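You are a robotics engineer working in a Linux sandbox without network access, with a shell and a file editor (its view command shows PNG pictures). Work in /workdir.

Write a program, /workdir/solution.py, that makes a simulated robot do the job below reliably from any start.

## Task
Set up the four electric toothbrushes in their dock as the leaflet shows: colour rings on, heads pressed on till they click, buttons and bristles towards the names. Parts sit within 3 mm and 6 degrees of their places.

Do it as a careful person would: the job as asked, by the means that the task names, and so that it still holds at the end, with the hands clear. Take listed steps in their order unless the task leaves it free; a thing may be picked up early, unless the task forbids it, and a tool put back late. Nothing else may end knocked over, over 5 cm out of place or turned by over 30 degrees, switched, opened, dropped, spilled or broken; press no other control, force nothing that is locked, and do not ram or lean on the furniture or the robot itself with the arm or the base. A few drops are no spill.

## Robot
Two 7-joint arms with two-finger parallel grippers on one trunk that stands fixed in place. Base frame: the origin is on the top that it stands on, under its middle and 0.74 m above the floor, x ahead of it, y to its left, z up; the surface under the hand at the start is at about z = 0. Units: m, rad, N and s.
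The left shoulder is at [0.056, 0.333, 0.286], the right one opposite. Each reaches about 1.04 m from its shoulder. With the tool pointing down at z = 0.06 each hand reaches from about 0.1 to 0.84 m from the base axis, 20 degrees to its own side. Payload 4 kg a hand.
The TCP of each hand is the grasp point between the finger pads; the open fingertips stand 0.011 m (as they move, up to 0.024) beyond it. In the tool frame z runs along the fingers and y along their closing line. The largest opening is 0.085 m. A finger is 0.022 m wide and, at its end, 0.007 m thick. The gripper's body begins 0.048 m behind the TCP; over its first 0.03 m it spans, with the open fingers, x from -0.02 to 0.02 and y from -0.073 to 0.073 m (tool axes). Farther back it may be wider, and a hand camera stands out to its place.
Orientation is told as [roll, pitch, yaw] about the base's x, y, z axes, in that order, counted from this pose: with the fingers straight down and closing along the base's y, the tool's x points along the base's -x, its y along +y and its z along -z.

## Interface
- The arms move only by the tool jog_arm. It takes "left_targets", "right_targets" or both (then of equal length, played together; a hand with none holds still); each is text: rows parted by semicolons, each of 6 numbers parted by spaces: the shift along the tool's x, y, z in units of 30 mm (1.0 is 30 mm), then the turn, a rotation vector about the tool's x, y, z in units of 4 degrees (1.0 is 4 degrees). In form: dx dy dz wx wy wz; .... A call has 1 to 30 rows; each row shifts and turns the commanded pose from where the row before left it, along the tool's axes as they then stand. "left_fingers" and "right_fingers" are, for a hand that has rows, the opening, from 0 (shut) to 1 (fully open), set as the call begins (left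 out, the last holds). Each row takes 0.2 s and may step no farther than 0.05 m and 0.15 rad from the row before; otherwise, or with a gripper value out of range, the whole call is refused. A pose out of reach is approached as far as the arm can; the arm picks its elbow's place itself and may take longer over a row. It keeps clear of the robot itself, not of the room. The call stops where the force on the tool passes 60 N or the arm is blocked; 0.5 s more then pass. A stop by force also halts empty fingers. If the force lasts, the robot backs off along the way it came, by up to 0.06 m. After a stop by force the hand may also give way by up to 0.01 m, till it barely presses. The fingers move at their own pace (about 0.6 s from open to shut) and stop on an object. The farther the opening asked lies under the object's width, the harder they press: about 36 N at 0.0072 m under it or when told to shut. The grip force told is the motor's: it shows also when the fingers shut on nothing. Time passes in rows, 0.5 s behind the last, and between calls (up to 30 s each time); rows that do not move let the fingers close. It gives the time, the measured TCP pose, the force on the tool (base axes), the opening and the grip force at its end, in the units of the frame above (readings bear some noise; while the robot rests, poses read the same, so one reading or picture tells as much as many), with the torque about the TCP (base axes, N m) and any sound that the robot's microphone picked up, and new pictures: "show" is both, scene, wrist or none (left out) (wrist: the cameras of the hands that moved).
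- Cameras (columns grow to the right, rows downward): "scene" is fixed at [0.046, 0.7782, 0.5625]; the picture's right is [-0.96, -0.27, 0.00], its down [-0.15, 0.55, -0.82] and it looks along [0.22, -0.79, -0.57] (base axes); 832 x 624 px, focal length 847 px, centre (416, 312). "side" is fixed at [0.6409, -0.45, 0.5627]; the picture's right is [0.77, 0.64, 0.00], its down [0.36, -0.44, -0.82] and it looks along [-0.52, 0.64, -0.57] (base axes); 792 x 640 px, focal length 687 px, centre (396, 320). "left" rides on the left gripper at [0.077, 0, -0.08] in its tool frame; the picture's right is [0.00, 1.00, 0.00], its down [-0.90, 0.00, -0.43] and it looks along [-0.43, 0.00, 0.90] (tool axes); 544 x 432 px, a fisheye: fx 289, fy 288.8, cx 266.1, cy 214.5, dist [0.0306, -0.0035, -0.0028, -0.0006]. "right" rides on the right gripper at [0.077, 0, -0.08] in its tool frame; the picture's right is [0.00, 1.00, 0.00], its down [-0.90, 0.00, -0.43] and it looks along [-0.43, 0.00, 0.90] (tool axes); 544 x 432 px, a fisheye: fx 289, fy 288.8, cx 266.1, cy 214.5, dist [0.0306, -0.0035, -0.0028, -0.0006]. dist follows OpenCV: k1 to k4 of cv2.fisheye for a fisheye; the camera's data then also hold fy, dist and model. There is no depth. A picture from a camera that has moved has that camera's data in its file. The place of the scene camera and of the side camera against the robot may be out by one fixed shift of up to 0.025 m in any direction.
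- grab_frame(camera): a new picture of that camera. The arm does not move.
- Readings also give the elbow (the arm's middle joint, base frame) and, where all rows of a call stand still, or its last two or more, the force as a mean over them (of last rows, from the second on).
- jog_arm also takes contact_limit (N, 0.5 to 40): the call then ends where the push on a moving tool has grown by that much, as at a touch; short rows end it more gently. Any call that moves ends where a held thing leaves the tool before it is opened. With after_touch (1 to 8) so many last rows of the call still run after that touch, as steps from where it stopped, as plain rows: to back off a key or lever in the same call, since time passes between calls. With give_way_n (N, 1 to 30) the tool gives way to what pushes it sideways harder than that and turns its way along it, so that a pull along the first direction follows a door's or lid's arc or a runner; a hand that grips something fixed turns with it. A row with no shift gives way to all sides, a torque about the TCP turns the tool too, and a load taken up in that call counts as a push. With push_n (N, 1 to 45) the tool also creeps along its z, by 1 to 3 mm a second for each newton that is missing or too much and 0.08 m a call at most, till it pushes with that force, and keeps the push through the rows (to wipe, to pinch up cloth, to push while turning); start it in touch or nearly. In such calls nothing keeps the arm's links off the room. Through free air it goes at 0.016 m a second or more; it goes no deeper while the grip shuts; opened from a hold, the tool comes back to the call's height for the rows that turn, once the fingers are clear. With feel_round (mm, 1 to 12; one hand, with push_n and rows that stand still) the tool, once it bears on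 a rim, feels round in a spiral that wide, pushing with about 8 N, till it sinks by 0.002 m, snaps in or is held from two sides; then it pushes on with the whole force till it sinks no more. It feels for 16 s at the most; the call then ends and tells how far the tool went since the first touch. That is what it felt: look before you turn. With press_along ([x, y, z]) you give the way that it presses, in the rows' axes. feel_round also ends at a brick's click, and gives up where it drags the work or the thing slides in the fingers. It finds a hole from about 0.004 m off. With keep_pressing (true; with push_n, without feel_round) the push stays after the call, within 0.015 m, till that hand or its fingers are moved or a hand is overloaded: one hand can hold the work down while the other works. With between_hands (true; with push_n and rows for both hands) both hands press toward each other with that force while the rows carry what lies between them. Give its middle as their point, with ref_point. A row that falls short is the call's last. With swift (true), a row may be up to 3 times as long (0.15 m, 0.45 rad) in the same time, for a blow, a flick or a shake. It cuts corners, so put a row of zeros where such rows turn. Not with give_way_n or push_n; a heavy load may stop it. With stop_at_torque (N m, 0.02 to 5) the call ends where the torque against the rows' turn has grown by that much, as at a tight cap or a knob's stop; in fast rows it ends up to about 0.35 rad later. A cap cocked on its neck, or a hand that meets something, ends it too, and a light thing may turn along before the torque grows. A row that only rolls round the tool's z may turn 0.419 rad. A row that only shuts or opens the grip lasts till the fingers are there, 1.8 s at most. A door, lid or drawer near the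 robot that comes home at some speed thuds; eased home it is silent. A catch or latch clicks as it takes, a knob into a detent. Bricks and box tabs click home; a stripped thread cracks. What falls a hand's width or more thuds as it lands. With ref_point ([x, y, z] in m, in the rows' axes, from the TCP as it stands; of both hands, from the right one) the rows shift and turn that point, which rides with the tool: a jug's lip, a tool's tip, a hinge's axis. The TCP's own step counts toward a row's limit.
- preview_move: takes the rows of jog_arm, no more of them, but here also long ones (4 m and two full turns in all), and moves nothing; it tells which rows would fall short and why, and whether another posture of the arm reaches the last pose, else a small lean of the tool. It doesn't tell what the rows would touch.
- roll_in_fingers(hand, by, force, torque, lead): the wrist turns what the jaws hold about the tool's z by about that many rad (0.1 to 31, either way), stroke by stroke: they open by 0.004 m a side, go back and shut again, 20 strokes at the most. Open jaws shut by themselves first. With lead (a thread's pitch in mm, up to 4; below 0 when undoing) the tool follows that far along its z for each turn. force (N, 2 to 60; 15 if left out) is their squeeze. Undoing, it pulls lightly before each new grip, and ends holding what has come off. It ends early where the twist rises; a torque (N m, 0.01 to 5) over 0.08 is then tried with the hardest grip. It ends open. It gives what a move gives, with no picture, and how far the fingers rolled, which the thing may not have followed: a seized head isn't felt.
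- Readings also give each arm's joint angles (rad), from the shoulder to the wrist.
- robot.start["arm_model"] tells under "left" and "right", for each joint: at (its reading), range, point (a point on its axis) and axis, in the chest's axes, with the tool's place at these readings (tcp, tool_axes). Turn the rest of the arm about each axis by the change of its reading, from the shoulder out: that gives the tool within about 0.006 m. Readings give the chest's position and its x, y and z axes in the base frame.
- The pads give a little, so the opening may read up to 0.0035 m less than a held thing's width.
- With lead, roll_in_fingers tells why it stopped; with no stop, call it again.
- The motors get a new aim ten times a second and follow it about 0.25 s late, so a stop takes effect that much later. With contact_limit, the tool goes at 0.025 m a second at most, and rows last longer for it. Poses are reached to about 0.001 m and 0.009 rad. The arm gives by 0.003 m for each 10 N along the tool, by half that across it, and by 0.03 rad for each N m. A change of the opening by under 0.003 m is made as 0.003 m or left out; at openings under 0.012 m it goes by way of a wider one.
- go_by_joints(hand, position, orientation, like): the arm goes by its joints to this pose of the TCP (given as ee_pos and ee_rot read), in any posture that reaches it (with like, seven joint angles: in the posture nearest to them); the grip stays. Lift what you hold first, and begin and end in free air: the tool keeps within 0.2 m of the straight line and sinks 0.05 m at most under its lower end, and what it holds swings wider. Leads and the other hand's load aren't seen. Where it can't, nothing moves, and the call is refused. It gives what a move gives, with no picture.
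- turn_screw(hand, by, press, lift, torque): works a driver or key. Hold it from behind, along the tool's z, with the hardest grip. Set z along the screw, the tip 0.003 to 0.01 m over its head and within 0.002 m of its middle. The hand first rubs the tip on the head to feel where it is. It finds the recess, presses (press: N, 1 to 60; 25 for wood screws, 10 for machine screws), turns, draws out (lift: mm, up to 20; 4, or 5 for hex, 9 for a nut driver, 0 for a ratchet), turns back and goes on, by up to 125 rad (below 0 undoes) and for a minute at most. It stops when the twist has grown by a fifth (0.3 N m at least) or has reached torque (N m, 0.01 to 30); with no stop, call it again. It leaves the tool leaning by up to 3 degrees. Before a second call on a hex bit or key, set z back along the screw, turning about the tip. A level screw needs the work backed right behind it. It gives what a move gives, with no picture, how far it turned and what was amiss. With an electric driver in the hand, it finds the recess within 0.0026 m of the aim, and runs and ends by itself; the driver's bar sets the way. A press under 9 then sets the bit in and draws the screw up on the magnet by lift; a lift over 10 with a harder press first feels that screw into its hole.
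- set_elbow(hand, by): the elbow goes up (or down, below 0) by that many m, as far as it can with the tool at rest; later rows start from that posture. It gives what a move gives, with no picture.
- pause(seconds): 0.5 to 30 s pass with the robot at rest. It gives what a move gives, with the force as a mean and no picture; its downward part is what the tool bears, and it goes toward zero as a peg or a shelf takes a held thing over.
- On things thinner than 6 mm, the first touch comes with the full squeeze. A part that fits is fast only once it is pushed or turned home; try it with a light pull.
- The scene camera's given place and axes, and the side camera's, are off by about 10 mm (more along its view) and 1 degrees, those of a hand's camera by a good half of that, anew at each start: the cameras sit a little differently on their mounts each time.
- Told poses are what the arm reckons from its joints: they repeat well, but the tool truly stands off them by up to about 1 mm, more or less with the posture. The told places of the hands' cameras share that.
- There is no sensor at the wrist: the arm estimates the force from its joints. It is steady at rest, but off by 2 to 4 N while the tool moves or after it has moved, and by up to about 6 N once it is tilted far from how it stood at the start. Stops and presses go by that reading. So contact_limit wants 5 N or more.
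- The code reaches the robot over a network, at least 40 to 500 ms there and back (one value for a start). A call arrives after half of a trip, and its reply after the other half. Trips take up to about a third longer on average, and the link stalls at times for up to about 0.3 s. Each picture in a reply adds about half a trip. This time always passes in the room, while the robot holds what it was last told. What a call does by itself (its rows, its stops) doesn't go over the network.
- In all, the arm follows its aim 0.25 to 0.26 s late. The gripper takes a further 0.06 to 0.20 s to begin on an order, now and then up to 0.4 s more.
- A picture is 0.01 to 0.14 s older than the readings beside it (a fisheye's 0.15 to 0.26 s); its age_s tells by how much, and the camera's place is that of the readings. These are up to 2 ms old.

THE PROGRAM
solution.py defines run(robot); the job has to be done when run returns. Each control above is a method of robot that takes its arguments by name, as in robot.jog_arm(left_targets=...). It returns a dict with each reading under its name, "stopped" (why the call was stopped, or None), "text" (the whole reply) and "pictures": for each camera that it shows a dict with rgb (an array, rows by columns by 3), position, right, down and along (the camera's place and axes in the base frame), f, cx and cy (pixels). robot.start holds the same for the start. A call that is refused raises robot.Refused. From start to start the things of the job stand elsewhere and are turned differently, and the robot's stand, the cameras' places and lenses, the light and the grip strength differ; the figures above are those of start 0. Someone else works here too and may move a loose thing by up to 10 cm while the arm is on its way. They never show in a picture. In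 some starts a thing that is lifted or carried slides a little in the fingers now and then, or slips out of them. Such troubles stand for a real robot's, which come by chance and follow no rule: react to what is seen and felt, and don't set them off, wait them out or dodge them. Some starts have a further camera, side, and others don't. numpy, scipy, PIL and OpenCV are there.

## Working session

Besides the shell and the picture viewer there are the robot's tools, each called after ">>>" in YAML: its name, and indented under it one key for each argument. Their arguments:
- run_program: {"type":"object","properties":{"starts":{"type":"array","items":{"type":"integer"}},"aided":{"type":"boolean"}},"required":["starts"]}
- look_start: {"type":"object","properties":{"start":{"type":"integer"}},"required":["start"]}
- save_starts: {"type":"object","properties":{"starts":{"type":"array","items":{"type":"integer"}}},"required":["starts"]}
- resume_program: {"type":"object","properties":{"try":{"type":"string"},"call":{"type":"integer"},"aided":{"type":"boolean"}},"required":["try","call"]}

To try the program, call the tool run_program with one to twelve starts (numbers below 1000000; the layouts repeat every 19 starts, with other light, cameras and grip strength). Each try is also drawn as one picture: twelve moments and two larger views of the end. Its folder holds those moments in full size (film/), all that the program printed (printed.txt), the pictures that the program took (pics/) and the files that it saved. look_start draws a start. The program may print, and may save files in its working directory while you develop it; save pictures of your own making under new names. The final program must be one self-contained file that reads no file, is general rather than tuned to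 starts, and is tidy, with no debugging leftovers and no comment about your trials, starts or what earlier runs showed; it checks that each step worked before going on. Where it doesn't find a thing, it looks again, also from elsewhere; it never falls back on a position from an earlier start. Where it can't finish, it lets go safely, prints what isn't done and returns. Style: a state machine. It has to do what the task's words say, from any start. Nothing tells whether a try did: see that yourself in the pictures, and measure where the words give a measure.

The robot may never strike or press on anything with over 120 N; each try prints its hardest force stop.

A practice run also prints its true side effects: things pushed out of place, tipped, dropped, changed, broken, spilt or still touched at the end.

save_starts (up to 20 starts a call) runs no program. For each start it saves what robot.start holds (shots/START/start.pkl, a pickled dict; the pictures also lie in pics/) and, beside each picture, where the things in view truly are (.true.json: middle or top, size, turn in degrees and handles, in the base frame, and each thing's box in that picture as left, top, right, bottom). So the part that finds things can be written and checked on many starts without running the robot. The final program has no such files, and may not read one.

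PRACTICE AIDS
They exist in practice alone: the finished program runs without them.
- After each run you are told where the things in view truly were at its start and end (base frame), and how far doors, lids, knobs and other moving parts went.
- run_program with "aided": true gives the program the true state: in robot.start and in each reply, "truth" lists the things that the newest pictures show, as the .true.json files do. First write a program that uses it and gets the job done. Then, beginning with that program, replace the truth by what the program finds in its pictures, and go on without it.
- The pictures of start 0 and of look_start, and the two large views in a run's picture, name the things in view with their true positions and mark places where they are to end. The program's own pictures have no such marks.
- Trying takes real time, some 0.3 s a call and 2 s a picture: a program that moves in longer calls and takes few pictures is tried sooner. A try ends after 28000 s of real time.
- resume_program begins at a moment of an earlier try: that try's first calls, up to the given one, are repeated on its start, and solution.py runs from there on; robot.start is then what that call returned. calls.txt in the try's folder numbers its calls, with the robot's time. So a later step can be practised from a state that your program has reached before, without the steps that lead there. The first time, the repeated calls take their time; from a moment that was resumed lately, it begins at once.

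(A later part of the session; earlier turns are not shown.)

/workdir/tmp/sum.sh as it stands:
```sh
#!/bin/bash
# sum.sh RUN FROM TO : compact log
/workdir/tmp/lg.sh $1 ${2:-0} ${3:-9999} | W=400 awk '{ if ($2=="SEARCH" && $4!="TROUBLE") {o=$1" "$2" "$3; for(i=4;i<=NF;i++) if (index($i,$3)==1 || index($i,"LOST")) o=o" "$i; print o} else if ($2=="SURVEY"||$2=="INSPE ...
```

>>> run_program:
  starts: [121,122,123,124,125,126,127,128,129,130,131,132]

```text
start 121: the program ran to its end; ended at 971 s after 432 calls; force stops 0; side effects: none; picture: runs/034_start121/film.png
truly, at the start (base frame, m): toothbrush dock middle [0.249, 0.211, 0.017], turned 10.0 degrees; black toothbrush handle middle [0.16, 0.37, 0.085], turned -59.0 degrees; red brush ring middle [0.314, 0.053, 0.004], turned -110.0 degrees; white toothbrush handle middle [0.298, 0.354, 0.085], turned -130.0 degrees; purple brush ring middle [0.146, -0.171, 0.004], turned -13.0 degrees; pink toothbrush handle middle [0.226, 0.376, 0.085], turned -74.0 degrees; yellow brush ring middle [0.207, 0.033, 0.004], turned 12.0 degrees; green toothbrush handle middle [0.182, 0.315, 0.085], turned -111.0 degrees; blue brush ring middle [0.254, 0.094, 0.004], turned 63.0 degrees; fresh brush head middle [0.25, -0.068, 0.05], turned -87.0 degrees; fresh brush head middle [0.252, -0.108, 0.05], turned -87.0 degrees; fresh brush head middle [0.254, -0.147, 0.05], turned -87.0 degrees; fresh brush head middle [0.256, -0.187, 0.05], turned -87.0 degrees; leaflet middle [0.558, 0.15, 0.133], turned -94.0 degrees; brush head holder middle [0.255, -0.127, 0.014], turned -87.0 degrees
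truly, at the end (base frame, m): toothbrush dock middle [0.249, 0.211, 0.017], turned 10.0 degrees; black toothbrush handle middle [0.158, 0.204, 0.105], turned 9.0 degrees; red brush ring middle [0.158, 0.204, 0.164], turned -56.0 degrees; white toothbrush handle middle [0.219, 0.214, 0.105], turned 9.0 degrees; purple brush ring middle [0.219, 0.214, 0.164], turned 132.0 degrees; pink toothbrush handle middle [0.277, 0.224, 0.105], turned 10.0 degrees; yellow brush ring middle [0.277, 0.224, 0.164], turned 55.0 degrees; green toothbrush handle middle [0.336, 0.233, 0.105], turned 10.0 degrees; blue brush ring middle [0.336, 0.233, 0.164], turned 160.0 degrees; fresh brush head middle [0.219, 0.212, 0.207], turned 9.0 degrees; fresh brush head middle [0.337, 0.231, 0.207], turned 8.0 degrees; fresh brush head middle [0.159, 0.202, 0.208], turned 10.0 degrees; fresh brush head middle [0.277, 0.222, 0.207], turned 7.0 degrees
All four toothbrushes are set up.

start 122: the program ran to its end; ended at 992 s after 425 calls; force stops 0; side effects: none; picture: runs/034_start122/film.png
truly, at the start (base frame, m): toothbrush dock middle [0.291, -0.187, 0.017], turned 28.0 degrees; black toothbrush handle middle [0.04, -0.111, 0.085], turned -4.0 degrees; red brush ring middle [0.466, -0.577, 0.004], turned 125.0 degrees; white toothbrush handle middle [0.246, -0.042, 0.085], turned -98.0 degrees; purple brush ring middle [0.544, -0.46, 0.004], turned 135.0 degrees; pink toothbrush handle middle [0.116, -0.257, 0.085], turned -44.0 degrees; yellow brush ring middle [0.597, -0.529, 0.004], turned 76.0 degrees; green toothbrush handle middle [0.104, -0.051, 0.085], turned -77.0 degrees; blue brush ring middle [0.403, -0.594, 0.004], turned 172.0 degrees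; fresh brush head middle [0.506, -0.214, 0.05], turned -51.0 degrees; fresh brush head middle [0.531, -0.245, 0.05], turned -51.0 degrees; fresh brush head middle [0.556, -0.276, 0.05], turned -51.0 degrees; fresh brush head middle [0.582, -0.307, 0.05], turned -51.0 degrees; leaflet middle [0.547, 0.003, 0.133], turned -47.0 degrees; brush head holder middle [0.545, -0.259, 0.014], turned -51.0 degrees; ninth socket switch middle [0.964, -0.104, 0.287], turned to -7.0 degrees (shut -7.0, open 7.0)
truly, at the end (base frame, m): toothbrush dock middle [0.291, -0.187, 0.017], turned 28.0 degrees; black toothbrush handle middle [0.208, -0.222, 0.105], turned 28.0 degrees; red brush ring middle [0.208, -0.222, 0.164], turned -86.0 degrees; white toothbrush handle middle [0.262, -0.194, 0.105], turned 27.0 degrees; purple brush ring middle [0.261, -0.194, 0.164], turned -92.0 degrees; pink toothbrush handle middle [0.314, -0.166, 0.105], turned 25.0 degrees; yellow brush ring middle [0.315, -0.167, 0.164], turned 118.0 degrees; green toothbrush handle middle [0.367, -0.138, 0.105], turned 27.0 degrees; blue brush ring middle [0.367, -0.138, 0.164], turned -101.0 degrees; fresh brush head middle [0.209, -0.223, 0.206], turned 30.0 degrees; fresh brush head middle [0.368, -0.139, 0.207], turned 26.0 degrees; fresh brush head middle [0.263, -0.196, 0.207], turned 28.0 degrees; fresh brush head middle [0.315, -0.168, 0.207], turned 29.0 degrees
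truly, parts that move: ninth socket switch turns from -7 (shut) to 7 (open) degrees: -7 at the start, -7 to -7 on the way, -7 at the end
Trouble in GRASP: stopped in row 5 (left hand): the held thing left the tool; the commanded pose is now the measured one
Trouble in CARRY: stopped (right hand): the held thing left the tool; the commanded pose is now the measured one
All four toothbrushes are set up.

start 123: the program ran to its end; ended at 947 s after 412 calls; force stops 0; side effects: none; picture: runs/034_start123/film.png
truly, at the start (base frame, m): toothbrush dock middle [0.318, -0.093, 0.017], turned 30.0 degrees; black toothbrush handle middle [0.114, 0.137, 0.085], turned -86.0 degrees; red brush ring middle [0.163, -0.258, 0.004], turned 88.0 degrees; white toothbrush handle middle [0.328, 0.15, 0.085], turned -119.0 degrees; purple brush ring middle [0.224, 0.109, 0.004], turned 168.0 degrees; pink toothbrush handle middle [0.107, 0.082, 0.085], turned -26.0 degrees; yellow brush ring middle [0.4, -0.225, 0.004], turned 132.0 degrees; green toothbrush handle middle [0.224, 0.205, 0.085], turned -106.0 degrees; blue brush ring middle [0.352, -0.308, 0.004], turned -89.0 degrees; fresh brush head middle [0.288, -0.241, 0.05], turned -89.0 degrees; fresh brush head middle [0.289, -0.281, 0.05], turned -89.0 degrees; fresh brush head middle [0.289, -0.321, 0.05], turned -89.0 degrees; fresh brush head middle [0.29, -0.361, 0.05], turned -89.0 degrees; snake plant middle [0.645, -0.59, 0.25], turned -90.0 degrees; leaflet middle [0.582, -0.132, 0.133], turned -86.0 degrees; tenth socket switch middle [0.809, -0.485, 0.287], turned to 7.0 degrees (shut -7.0, open 7.0)
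truly, at the end (base frame, m): toothbrush dock middle [0.318, -0.093, 0.017], turned 30.0 degrees; black toothbrush handle middle [0.236, -0.131, 0.105], turned 31.0 degrees; red brush ring middle [0.236, -0.132, 0.164], turned 103.0 degrees; white toothbrush handle middle [0.288, -0.101, 0.105], turned 29.0 degrees; purple brush ring middle [0.288, -0.101, 0.164], turned 63.0 degrees; pink toothbrush handle middle [0.341, -0.071, 0.105], turned 34.0 degrees; yellow brush ring middle [0.341, -0.071, 0.164], turned 132.0 degrees; green toothbrush handle middle [0.392, -0.041, 0.105], turned 30.0 degrees; blue brush ring middle [0.392, -0.041, 0.164], turned -59.0 degrees; fresh brush head middle [0.289, -0.103, 0.207], turned 28.0 degrees; fresh brush head middle [0.342, -0.073, 0.207], turned 31.0 degrees; fresh brush head middle [0.393, -0.043, 0.207], turned 32.0 degrees; fresh brush head middle [0.237, -0.133, 0.207], turned 30.0 degrees
truly, parts that move: tenth socket switch turns from -7 (shut) to 7 (open) degrees: 7 at the start, 7 to 7 on the way, 7 at the end; ninth socket switch turns from -7 (shut) to 7 (open) degrees: -7 at the start, -7 to -7 on the way, -7 at the end
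All four toothbrushes are set up.

start 124: the program ran to its end; ended at 866 s after 373 calls; force stops 0; side effects: none; picture: runs/034_start124/film.png
truly, at the start (base frame, m): toothbrush dock middle [0.208, 0.109, 0.017], turned -88.0 degrees; black toothbrush handle middle [0.299, 0.362, 0.085], turned -45.0 degrees; red brush ring middle [0.056, 0.175, 0.004], turned -2.0 degrees; white toothbrush handle middle [0.255, 0.288, 0.085], turned -83.0 degrees; purple brush ring middle [0.305, 0.156, 0.004], turned -179.0 degrees; pink toothbrush handle middle [0.153, 0.313, 0.085], turned -69.0 degrees; yellow brush ring middle [0.104, -0.033, 0.004], turned 176.0 degrees; green toothbrush handle middle [0.135, 0.397, 0.085], turned -112.0 degrees; blue brush ring middle [0.111, 0.102, 0.004], turned 69.0 degrees; fresh brush head middle [0.258, -0.068, 0.05], turned -98.0 degrees; fresh brush head middle [0.252, -0.107, 0.05], turned -98.0 degrees; fresh brush head middle [0.247, -0.147, 0.05], turned -98.0 degrees; fresh brush head middle [0.241, -0.186, 0.05], turned -98.0 degrees; leaflet middle [0.486, 0.12, 0.133], turned -78.0 degrees; ninth socket switch middle [0.759, -0.305, 0.287], turned to -7.0 degrees (shut -7.0, open 7.0); brush head holder middle [0.252, -0.127, 0.014], turned -98.0 degrees
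truly, at the end (base frame, m): toothbrush dock middle [0.208, 0.109, 0.017], turned -88.0 degrees; black toothbrush handle middle [0.213, 0.2, 0.105], turned -87.0 degrees; red brush ring middle [0.213, 0.2, 0.164], turned -1.0 degrees; white toothbrush handle middle [0.215, 0.139, 0.105], turned -89.0 degrees; purple brush ring middle [0.214, 0.139, 0.164], turned -179.0 degrees; pink toothbrush handle middle [0.216, 0.079, 0.105], turned -89.0 degrees; yellow brush ring middle [0.216, 0.079, 0.164], turned 119.0 degrees; green toothbrush handle middle [0.219, 0.02, 0.105], turned -89.0 degrees; blue brush ring middle [0.218, 0.02, 0.164], turned 12.0 degrees; fresh brush head middle [0.214, 0.079, 0.206], turned -90.0 degrees; fresh brush head middle [0.216, 0.02, 0.207], turned -90.0 degrees; fresh brush head middle [0.213, 0.139, 0.207], turned -91.0 degrees; fresh brush head middle [0.211, 0.2, 0.207], turned -89.0 degrees
truly, parts that move: ninth socket switch turns from -7 (shut) to 7 (open) degrees: -7 at the start, -7 to -7 on the way, -7 at the end
All four toothbrushes are set up.

start 125: the program ran to its end; ended at 1082 s after 480 calls; force stops 0; side effects: none; picture: runs/034_start125/film.png
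truly, at the start (base frame, m): toothbrush dock middle [0.216, 0.009, 0.017], turned 136.0 degrees; black toothbrush handle middle [0.076, 0.214, 0.085], turned -106.0 degrees; red brush ring middle [0.07, -0.182, 0.004], turned 9.0 degrees; white toothbrush handle middle [0.282, 0.181, 0.085], turned -136.0 degrees; purple brush ring middle [0.295, -0.149, 0.004], turned -130.0 degrees; pink toothbrush handle middle [0.198, 0.206, 0.085], turned -65.0 degrees; yellow brush ring middle [0.297, -0.401, 0.004], turned 67.0 degrees; green toothbrush handle middle [0.276, 0.257, 0.085], turned -108.0 degrees; blue brush ring middle [0.321, -0.339, 0.004], turned -176.0 degrees; fresh brush head middle [0.201, -0.157, 0.05], turned -95.0 degrees; fresh brush head middle [0.198, -0.197, 0.05], turned -95.0 degrees; fresh brush head middle [0.195, -0.237, 0.05], turned -95.0 degrees; fresh brush head middle [0.191, -0.277, 0.05], turned -95.0 degrees; snake plant middle [0.595, -0.54, 0.25], turned -90.0 degrees; leaflet middle [0.49, 0.077, 0.133], turned -91.0 degrees; tenth socket switch middle [0.759, -0.435, 0.287], turned to 7.0 degrees (shut -7.0, open 7.0)
truly, at the end (base frame, m): toothbrush dock middle [0.216, 0.009, 0.017], turned 136.0 degrees; black toothbrush handle middle [0.275, -0.06, 0.105], turned 136.0 degrees; red brush ring middle [0.275, -0.06, 0.164], turned -19.0 degrees; white toothbrush handle middle [0.231, -0.018, 0.105], turned 136.0 degrees; purple brush ring middle [0.231, -0.018, 0.164], turned -128.0 degrees; pink toothbrush handle middle [0.189, 0.024, 0.105], turned 136.0 degrees; yellow brush ring middle [0.189, 0.023, 0.164], turned -53.0 degrees; green toothbrush handle middle [0.146, 0.066, 0.105], turned 137.0 degrees; blue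 brush ring middle [0.146, 0.066, 0.164], turned 50.0 degrees; fresh brush head middle [0.276, -0.058, 0.207], turned 136.0 degrees; fresh brush head middle [0.147, 0.066, 0.207], turned 138.0 degrees; fresh brush head middle [0.233, -0.016, 0.208], turned 135.0 degrees; fresh brush head middle [0.191, 0.025, 0.206], turned 136.0 degrees
truly, parts that move: tenth socket switch turns from -7 (shut) to 7 (open) degrees: 7 at the start, 7 to 7 on the way, 7 at the end; ninth socket switch turns from -7 (shut) to 7 (open) degrees: -7 at the start, -7 to -7 on the way, -7 at the end
Trouble in GRASP: stopped in row 6 (right hand): the held thing left the tool; the commanded pose is now the measured one
Trouble in INSERT: the white handle does not go in
All four toothbrushes are set up.

start 126: the program ran to its end; ended at 693 s after 341 calls; force stops 0; side effects: none; picture: runs/034_start126/film.png
truly, at the start (base frame, m): toothbrush dock middle [0.377, -0.141, 0.017], turned 125.0 degrees; black toothbrush handle middle [0.159, 0.051, 0.085], turned -32.0 degrees; red brush ring middle [0.294, -0.238, 0.004], turned -66.0 degrees; white toothbrush handle middle [0.232, -0.048, 0.085], turned -92.0 degrees; purple brush ring middle [0.201, -0.097, 0.004], turned 84.0 degrees; pink toothbrush handle middle [0.174, -0.161, 0.085], turned 7.0 degrees; yellow brush ring middle [0.198, -0.307, 0.004], turned -37.0 degrees; green toothbrush handle middle [0.111, -0.039, 0.085], turned -27.0 degrees; blue brush ring middle [0.574, -0.304, 0.004], turned 88.0 degrees; fresh brush head middle [0.356, -0.412, 0.05], turned -15.0 degrees; fresh brush head middle [0.395, -0.423, 0.05], turned -15.0 degrees; fresh brush head middle [0.433, -0.433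, 0.05], turned -15.0 degrees; fresh brush head middle [0.472, -0.444, 0.05], turned -15.0 degrees; leaflet middle [0.55, -0.043, 0.133], turned -44.0 degrees; brush head holder middle [0.415, -0.426, 0.014], turned -15.0 degrees
truly, at the end (base frame, m): toothbrush dock middle [0.377, -0.141, 0.017], turned 125.0 degrees; black toothbrush handle middle [0.423, -0.219, 0.105], turned 125.0 degrees; red brush ring middle [0.423, -0.22, 0.164], turned -60.0 degrees; white toothbrush handle middle [0.388, -0.17, 0.105], turned 125.0 degrees; purple brush ring middle [0.388, -0.17, 0.164], turned 105.0 degrees; pink toothbrush handle middle [0.353, -0.121, 0.105], turned 125.0 degrees; yellow brush ring middle [0.354, -0.121, 0.164], turned -19.0 degrees; green toothbrush handle middle [0.319, -0.072, 0.105], turned 125.0 degrees; blue brush ring middle [0.319, -0.072, 0.164], turned 124.0 degrees; fresh brush head middle [0.424, -0.218, 0.206], turned 123.0 degrees; fresh brush head middle [0.355, -0.12, 0.206], turned 125.0 degrees; fresh brush head middle [0.389, -0.169, 0.207], turned 127.0 degrees; fresh brush head middle [0.321, -0.07, 0.207], turned 125.0 degrees
All four toothbrushes are set up.

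start 127: the program ran to its end; ended at 3527 s after 727 calls; force stops 0; side effects: none; picture: runs/034_start127/film.png
truly, at the start (base frame, m): toothbrush dock middle [0.221, 0.035, 0.017], turned 91.0 degrees; black toothbrush handle middle [0.064, 0.175, 0.085], turned -100.0 degrees; red brush ring middle [0.291, -0.185, 0.004], turned -151.0 degrees; white toothbrush handle middle [0.203, 0.226, 0.085], turned -111.0 degrees; purple brush ring middle [0.135, 0.02, 0.004], turned 147.0 degrees; pink toothbrush handle middle [0.08, 0.227, 0.085], turned -46.0 degrees; yellow brush ring middle [0.202, -0.183, 0.004], turned -136.0 degrees; green toothbrush handle middle [0.193, 0.287, 0.085], turned -125.0 degrees; blue brush ring middle [0.328, 0.031, 0.004], turned -119.0 degrees; fresh brush head middle [0.089, -0.076, 0.05], turned -99.0 degrees; fresh brush head middle [0.083, -0.115, 0.05], turned -99.0 degrees; fresh brush head middle [0.077, -0.155, 0.05], turned -99.0 degrees; fresh brush head middle [0.071, -0.194, 0.05], turned -99.0 degrees; leaflet middle [0.502, 0.087, 0.133], turned -98.0 degrees; snake plant middle [0.545, -0.49, 0.25], turned -90.0 degrees
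truly, at the end (base frame, m): toothbrush dock middle [0.221, 0.035, 0.017], turned 91.0 degrees; black toothbrush handle middle [0.214, -0.056, 0.105], turned 92.0 degrees; red brush ring middle [0.214, -0.056, 0.164], turned -166.0 degrees; white toothbrush handle middle [0.212, 0.005, 0.105], turned 91.0 degrees; purple brush ring middle [0.079, -0.013, 0.004], turned 147.0 degrees; pink toothbrush handle middle [0.211, 0.065, 0.105], turned 90.0 degrees; yellow brush ring middle [0.212, 0.064, 0.164], turned -58.0 degrees; green toothbrush handle middle [0.212, 0.125, 0.105], turned 92.0 degrees; blue brush ring middle [0.212, 0.124, 0.164], turned -99.0 degrees; fresh brush head middle [0.089, -0.076, 0.05], turned -99.0 degrees; fresh brush head middle [0.083, -0.115, 0.05], turned -99.0 degrees; fresh brush head middle [0.077, -0.155, 0.05], turned -99.0 degrees; fresh brush head middle [0.071, -0.194, 0.05], turned -99.0 degrees
truly, parts that move: ninth socket switch turns from -7 (shut) to 7 (open) degrees: -7 at the start, -7 to -7 on the way, -7 at the end; tenth socket switch turns from -7 (shut) to 7 (open) degrees: 7 at the start, 7 to 7 on the way, 7 at the end
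Trouble in GRASP: something is not where it was
Not done: purple ring, head of the black brush, head of the white brush, head of the pink brush, head of the green brush

start 128: the program ran to its end; ended at 1968 s after 507 calls; force stops 0; side effects: tb ring1 on the floor; picture: runs/034_start128/film.png
truly, at the start (base frame, m): toothbrush dock middle [0.385, -0.272, 0.017], turned -57.0 degrees; black toothbrush handle middle [0.096, -0.209, 0.085], turned 2.0 degrees; red brush ring middle [0.247, -0.288, 0.004], turned -66.0 degrees; white toothbrush handle middle [0.259, -0.116, 0.085], turned -35.0 degrees; purple brush ring middle [0.357, -0.61, 0.004], turned 80.0 degrees; pink toothbrush handle middle [0.167, -0.324, 0.085], turned -3.0 degrees; yellow brush ring middle [0.644, -0.382, 0.004], turned 154.0 degrees; green toothbrush handle middle [0.165, -0.182, 0.085], turned -67.0 degrees; blue brush ring middle [0.297, -0.375, 0.004], turned 79.0 degrees; fresh brush head middle [0.485, -0.448, 0.05], turned -57.0 degrees; fresh brush head middle [0.507, -0.481, 0.05], turned -57.0 degrees; fresh brush head middle [0.529, -0.515, 0.05], turned -57.0 degrees; fresh brush head middle [0.551, -0.548, 0.05], turned -57.0 degrees; leaflet middle [0.633, -0.101, 0.133], turned -58.0 degrees; brush head holder middle [0.52, -0.497, 0.014], turned -57.0 degrees
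truly, at the end (base frame, m): toothbrush dock middle [0.385, -0.272, 0.017], turned -57.0 degrees; black toothbrush handle middle [0.343, -0.192, 0.105], turned -49.0 degrees; red brush ring middle [-1.512, -0.112, -0.736], turned -153.0 degrees; white toothbrush handle middle [0.296, -0.297, 0.025], turned -59.0 degrees; purple brush ring middle [0.357, -0.61, 0.004], turned 80.0 degrees; pink toothbrush handle middle [0.408, -0.293, 0.105], turned -57.0 degrees; yellow brush ring middle [0.644, -0.382, 0.004], turned 154.0 degrees; green toothbrush handle middle [0.165, -0.182, 0.085], turned -67.0 degrees; blue brush ring middle [0.297, -0.375, 0.004], turned 79.0 degrees; fresh brush head middle [0.485, -0.448, 0.05], turned -57.0 degrees; fresh brush head middle [0.507, -0.481, 0.05], turned -57.0 degrees; fresh brush head middle [0.529, -0.515, 0.05], turned -57.0 degrees; fresh brush head middle [0.551, -0.548, 0.05], turned -57.0 degrees
truly, parts that move: ninth socket switch turns from -7 (shut) to 7 (open) degrees: -7 at the start, -7 to -7 on the way, -7 at the end; tenth socket switch turns from -7 (shut) to 7 (open) degrees: 7 at the start, 7 to 7 on the way, 7 at the end
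Trouble in CARRY: stopped (left hand): the held thing left the tool; the commanded pose is now the measured one
Trouble in GRASP: something is not where it was
Not done: black handle, white handle, pink handle, green handle, red ring, purple ring, yellow ring, blue ring, head of the black brush, head of the white brush, head of the pink brush, head of the green brush

start 129: the program ran to its end; ended at 715 s after 341 calls; force stops 0; side effects: none; picture: runs/034_start129/film.png
truly, at the start (base frame, m): toothbrush dock middle [0.222, 0.042, 0.017], turned -112.0 degrees; black toothbrush handle middle [0.241, 0.328, 0.085], turned -68.0 degrees; red brush ring middle [0.132, -0.137, 0.004], turned -132.0 degrees; white toothbrush handle middle [0.375, 0.25, 0.085], turned -105.0 degrees; purple brush ring middle [0.381, -0.08, 0.004], turned -118.0 degrees; pink toothbrush handle middle [0.202, 0.267, 0.085], turned -68.0 degrees; yellow brush ring middle [0.212, -0.313, 0.004], turned 92.0 degrees; green toothbrush handle middle [0.303, 0.301, 0.085], turned -94.0 degrees; blue brush ring middle [0.384, -0.204, 0.004], turned -169.0 degrees; fresh brush head middle [0.263, -0.139, 0.05], turned -102.0 degrees; fresh brush head middle [0.255, -0.179, 0.05], turned -102.0 degrees; fresh brush head middle [0.247, -0.218, 0.05], turned -102.0 degrees; fresh brush head middle [0.239, -0.257, 0.05], turned -102.0 degrees; leaflet middle [0.551, 0.076, 0.133], turned -88.0 degrees; snake plant middle [0.645, -0.49, 0.25], turned -90.0 degrees; tenth socket switch middle [0.809, -0.385, 0.287], turned to 7.0 degrees (shut -7.0, open 7.0)
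truly, at the end (base frame, m): toothbrush dock middle [0.222, 0.042, 0.017], turned -112.0 degrees; black toothbrush handle middle [0.263, 0.122, 0.105], turned -112.0 degrees; red brush ring middle [0.263, 0.121, 0.164], turned -124.0 degrees; white toothbrush handle middle [0.241, 0.067, 0.105], turned -112.0 degrees; purple brush ring middle [0.241, 0.068, 0.164], turned -155.0 degrees; pink toothbrush handle middle [0.218, 0.011, 0.105], turned -111.0 degrees; yellow brush ring middle [0.218, 0.011, 0.164], turned 58.0 degrees; green toothbrush handle middle [0.196, -0.046, 0.105], turned -113.0 degrees; blue brush ring middle [0.197, -0.046, 0.164], turned -176.0 degrees; fresh brush head middle [0.195, -0.045, 0.207], turned -111.0 degrees; fresh brush head middle [0.261, 0.123, 0.206], turned -110.0 degrees; fresh brush head middle [0.217, 0.011, 0.207], turned -109.0 degrees; fresh brush head middle [0.239, 0.068, 0.207], turned -112.0 degrees
truly, parts that move: tenth socket switch turns from -7 (shut) to 7 (open) degrees: 7 at the start, 7 to 7 on the way, 7 at the end; ninth socket switch turns from -7 (shut) to 7 (open) degrees: -7 at the start, -7 to -7 on the way, -7 at the end
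All four toothbrushes are set up.

start 130: the program ran to its end; ended at 3956 s after 784 calls; force stops 0; side effects: none; picture: runs/034_start130/film.png
truly, at the start (base frame, m): toothbrush dock middle [0.18, 0.026, 0.017], turned -89.0 degrees; black toothbrush handle middle [0.217, 0.387, 0.085], turned -59.0 degrees; red brush ring middle [0.028, -0.102, 0.004], turned -79.0 degrees; white toothbrush handle middle [0.276, 0.266, 0.085], turned -115.0 degrees; purple brush ring middle [0.182, -0.208, 0.004], turned 132.0 degrees; pink toothbrush handle middle [0.14, 0.277, 0.085], turned -33.0 degrees; yellow brush ring middle [0.315, 0.183, 0.004], turned -157.0 degrees; green toothbrush handle middle [0.424, 0.338, 0.085], turned -94.0 degrees; blue brush ring middle [0.262, -0.228, 0.004], turned -16.0 degrees; fresh brush head middle [0.277, -0.05, 0.05], turned -86.0 degrees; fresh brush head middle [0.28, -0.09, 0.05], turned -86.0 degrees; fresh brush head middle [0.283, -0.129, 0.05], turned -86.0 degrees; fresh brush head middle [0.286, -0.169, 0.05], turned -86.0 degrees; leaflet middle [0.519, 0.058, 0.133], turned -107.0 degrees; brush head holder middle [0.284, -0.109, 0.014], turned -86.0 degrees
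truly, at the end (base frame, m): toothbrush dock middle [0.18, 0.026, 0.017], turned -89.0 degrees; black toothbrush handle middle [0.186, 0.117, 0.105], turned -89.0 degrees; red brush ring middle [0.122, -0.022, 0.004], turned -92.0 degrees; white toothbrush handle middle [0.187, 0.057, 0.105], turned -89.0 degrees; purple brush ring middle [0.187, 0.057, 0.164], turned 101.0 degrees; pink toothbrush handle middle [0.189, -0.004, 0.105], turned -89.0 degrees; yellow brush ring middle [0.189, -0.003, 0.164], turned 159.0 degrees; green toothbrush handle middle [0.19, -0.063, 0.105], turned -88.0 degrees; blue brush ring middle [0.19, -0.064, 0.164], turned -15.0 degrees; fresh brush head middle [0.277, -0.05, 0.05], turned -86.0 degrees; fresh brush head middle [0.28, -0.09, 0.05], turned -86.0 degrees; fresh brush head middle [0.283, -0.129, 0.05], turned -86.0 degrees; fresh brush head middle [0.286, -0.169, 0.05], turned -86.0 degrees
truly, parts that move: ninth socket switch turns from -7 (shut) to 7 (open) degrees: -7 at the start, -7 to -7 on the way, -7 at the end
Trouble in GRASP: stopped in row 9 (left hand): the held thing left the tool; the commanded pose is now the measured one
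Trouble in GRASP: something is not where it was
Not done: red ring, head of the black brush, head of the white brush, head of the pink brush, head of the green brush

start 131: the program ran to its end; ended at 772 s after 372 calls; force stops 0; side effects: none; picture: runs/034_start131/film.png
truly, at the start (base frame, m): toothbrush dock middle [0.277, -0.238, 0.017], turned 99.0 degrees; black toothbrush handle middle [0.073, -0.204, 0.085], turned 4.0 degrees; red brush ring middle [0.227, -0.398, 0.004], turned -15.0 degrees; white toothbrush handle middle [0.227, -0.04, 0.085], turned -35.0 degrees; purple brush ring middle [0.564, -0.253, 0.004], turned -81.0 degrees; pink toothbrush handle middle [0.09, -0.084, 0.085], turned 26.0 degrees; yellow brush ring middle [0.585, -0.376, 0.004], turned -106.0 degrees; green toothbrush handle middle [0.151, -0.128, 0.085], turned -75.0 degrees; blue brush ring middle [0.341, -0.521, 0.004], turned -126.0 degrees; fresh brush head middle [0.429, -0.331, 0.05], turned -46.0 degrees; fresh brush head middle [0.456, -0.36, 0.05], turned -46.0 degrees; fresh brush head middle [0.484, -0.389, 0.05], turned -46.0 degrees; fresh brush head middle [0.512, -0.418, 0.05], turned -46.0 degrees; leaflet middle [0.461, 0.076, 0.133], turned -43.0 degrees; brush head holder middle [0.472, -0.373, 0.014], turned -46.0 degrees
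truly, at the end (base frame, m): toothbrush dock middle [0.277, -0.238, 0.017], turned 99.0 degrees; black toothbrush handle middle [0.283, -0.327, 0.105], turned 96.0 degrees; red brush ring middle [0.282, -0.327, 0.164], turned -7.0 degrees; white toothbrush handle middle [0.273, -0.268, 0.105], turned 98.0 degrees; purple brush ring middle [0.273, -0.267, 0.164], turned -103.0 degrees; pink toothbrush handle middle [0.264, -0.209, 0.105], turned 100.0 degrees; yellow brush ring middle [0.263, -0.21, 0.164], turned -143.0 degrees; green toothbrush handle middle [0.256, -0.15, 0.105], turned 98.0 degrees; blue brush ring middle [0.256, -0.15, 0.164], turned -44.0 degrees; fresh brush head middle [0.275, -0.267, 0.207], turned 101.0 degrees; fresh brush head middle [0.266, -0.209, 0.207], turned 98.0 degrees; fresh brush head middle [0.258, -0.149, 0.206], turned 96.0 degrees; fresh brush head middle [0.285, -0.327, 0.206], turned 99.0 degrees
All four toothbrushes are set up.

start 132: the program ran to its end; ended at 730 s after 359 calls; force stops 0; side effects: none; picture: runs/034_start132/film.png
truly, at the start (base frame, m): toothbrush dock middle [0.363, -0.236, 0.017], turned 13.0 degrees; black toothbrush handle middle [0.1, -0.142, 0.085], turned -34.0 degrees; red brush ring middle [0.549, -0.304, 0.004], turned 19.0 degrees; white toothbrush handle middle [0.184, -0.12, 0.085], turned -88.0 degrees; purple brush ring middle [0.375, -0.584, 0.004], turned -91.0 degrees; pink toothbrush handle middle [0.258, -0.096, 0.085], turned -24.0 degrees; yellow brush ring middle [0.614, -0.574, 0.004], turned -12.0 degrees; green toothbrush handle middle [0.135, -0.057, 0.085], turned -43.0 degrees; blue brush ring middle [0.518, -0.63, 0.004],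 turned 74.0 degrees; fresh brush head middle [0.466, -0.368, 0.05], turned -59.0 degrees; fresh brush head middle [0.486, -0.402, 0.05], turned -59.0 degrees; fresh brush head middle [0.507, -0.436, 0.05], turned -59.0 degrees; fresh brush head middle [0.527, -0.471, 0.05], turned -59.0 degrees; leaflet middle [0.614, -0.05, 0.133], turned -39.0 degrees; brush head holder middle [0.498, -0.418, 0.014], turned -59.0 degrees
truly, at the end (base frame, m): toothbrush dock middle [0.363, -0.236, 0.017], turned 13.0 degrees; black toothbrush handle middle [0.273, -0.249, 0.105], turned 13.0 degrees; red brush ring middle [0.273, -0.248, 0.164], turned -29.0 degrees; white toothbrush handle middle [0.332, -0.235, 0.105], turned 13.0 degrees; purple brush ring middle [0.332, -0.235, 0.164], turned -9.0 degrees; pink toothbrush handle middle [0.39, -0.222, 0.105], turned 12.0 degrees; yellow brush ring middle [0.39, -0.222, 0.164], turned 31.0 degrees; green toothbrush handle middle [0.449, -0.209, 0.105], turned 12.0 degrees; blue brush ring middle [0.449, -0.209, 0.164], turned 139.0 degrees; fresh brush head middle [0.333, -0.237, 0.207], turned 15.0 degrees; fresh brush head middle [0.273, -0.251, 0.207], turned 13.0 degrees; fresh brush head middle [0.391, -0.224, 0.208], turned 12.0 degrees; fresh brush head middle [0.449, -0.211, 0.207], turned 14.0 degrees
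All four toothbrushes are set up.
```

```bash
cd /workdir; cmp solution.py dev/solution_033.py && echo same; cp -r src src_bak7; cat dev/stub.py; cat dev/cfg.py; cat dev/replay.py; cat sum.sh 2>/dev/null; ls tmp | head -150 | tr '\n' ' '
```

```text
same
import sys
sys.path.insert(0,'/workdir/dev')
from drive import drive
def run(robot): drive(robot)
SEED=0; RESUME=0
def drops(rng):
    return []
def sabotage(rng):
    return [(int(4*k+rng.integers(4)),str(rng.choice(['CARRY','CARRY','CARRY','INSERT']))) for k in range(3)]
import pickle,os,cv2
RUN,A,B='024_start76',42,61
def run(robot):
    f=open(f'/workdir/runs/{RUN}/tap.pkl','rb'); os.makedirs('re',exist_ok=True); worst=0
    while True:
        n,name,kw,o=pickle.load(f)
        if n>B: break
        if n<=A or name=='preview_move' or isinstance(o,str): continue
        r=getattr(robot,name)(**kw); worst=max(worst,max(abs(a-b) for s in('left','right') for a,b in zip(r[s+'_ee_pos'],o[s+'_ee_pos'])))
        for c,p in r.get('pictures',{}).items(): cv2.imwrite(f're/{n}_{c}.png',p['rgb'][:,:,::-1])
    print('worst',worst)
R.pkl a.png a1.png a1.py a2.png a2.py a3.png a3.py a4.py a5.py a6.py a7.py a8.py b.png cal.py cams.py chk033.py e1.py e10.py e11.py e12.py e13.py e14.py e2.py e20.py e21.py e22.py e23.py e24.py e25.py e3.py e4.py ed.py ends033.png ep.py ep_013_start1.pkl ep_013_start2.pkl ep_014_start40.pkl ep_014_start41.pkl ep_014_start42.pkl ep_014_start43.pkl ep_014_start47.pkl ep_015_start45.pkl ep_016_start45.pkl ep_016_start51.pkl ep_016_start53.pkl ep_016_start54.pkl ep_016_start56.pkl ep_016_start60.pkl ep_016_start62.pkl ep_017_start64.pkl ep_017_start65.pkl ep_017_start66.pkl ep_017_start67.pkl ep_017_start68.pkl ep_017_start69.pkl ep_020_start65.pkl fitdock.py held_014_start40.pkl held_014_start41.pkl held_014_start42.pkl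 held_014_start47.pkl held_015_start45.pkl held_015_start46.pkl held_015_start48.pkl held_015_start49.pkl held_015_start50.pkl held_015_start51.pkl held_015_start52.pkl ins_015_start46.pkl ins_015_start48.pkl ins_015_start49.pkl ins_015_start50.pkl ins_015_start52.pkl ins_016_start45.pkl ins_016_start51.pkl ins_016_start53.pkl ins_016_start54.pkl ins_016_start55.pkl ins_016_start61.pkl ins_016_start62.pkl ins_016_start63.pkl kA k_new.py k_old.py lg.py lg.sh loc.pkl m0.png m1.png m2.png mem.pid mem.txt mock.py mont.py mount_014_start40.pkl mount_014_start41.pkl mount_014_start42.pkl mount_014_start43.pkl mount_014_start47.pkl mount_015_start44.pkl mount_015_start45.pkl mount_015_start46.pkl mount_015_start48.pkl mount_015_start49.pkl mount_015_start50.pkl mount_015_start51.pkl mount_015_start52.pkl mounts.pkl o1.txt o2.txt o3.txt o5.txt old.py p1.py p2.py p3.py p4.py p5.py p6.py plotlay.py q1.py q2.py q3.py r0.png r1.png r2.png r3.png rect.py sl.py spokes.npy sum.sh sv.py t1.py t10.py t11.py t12.py t13.py t14.py t15.py t16.py t17.py t2.py t3.py t4.py t5.py t6.py t7.py t8.py t9.py 
```

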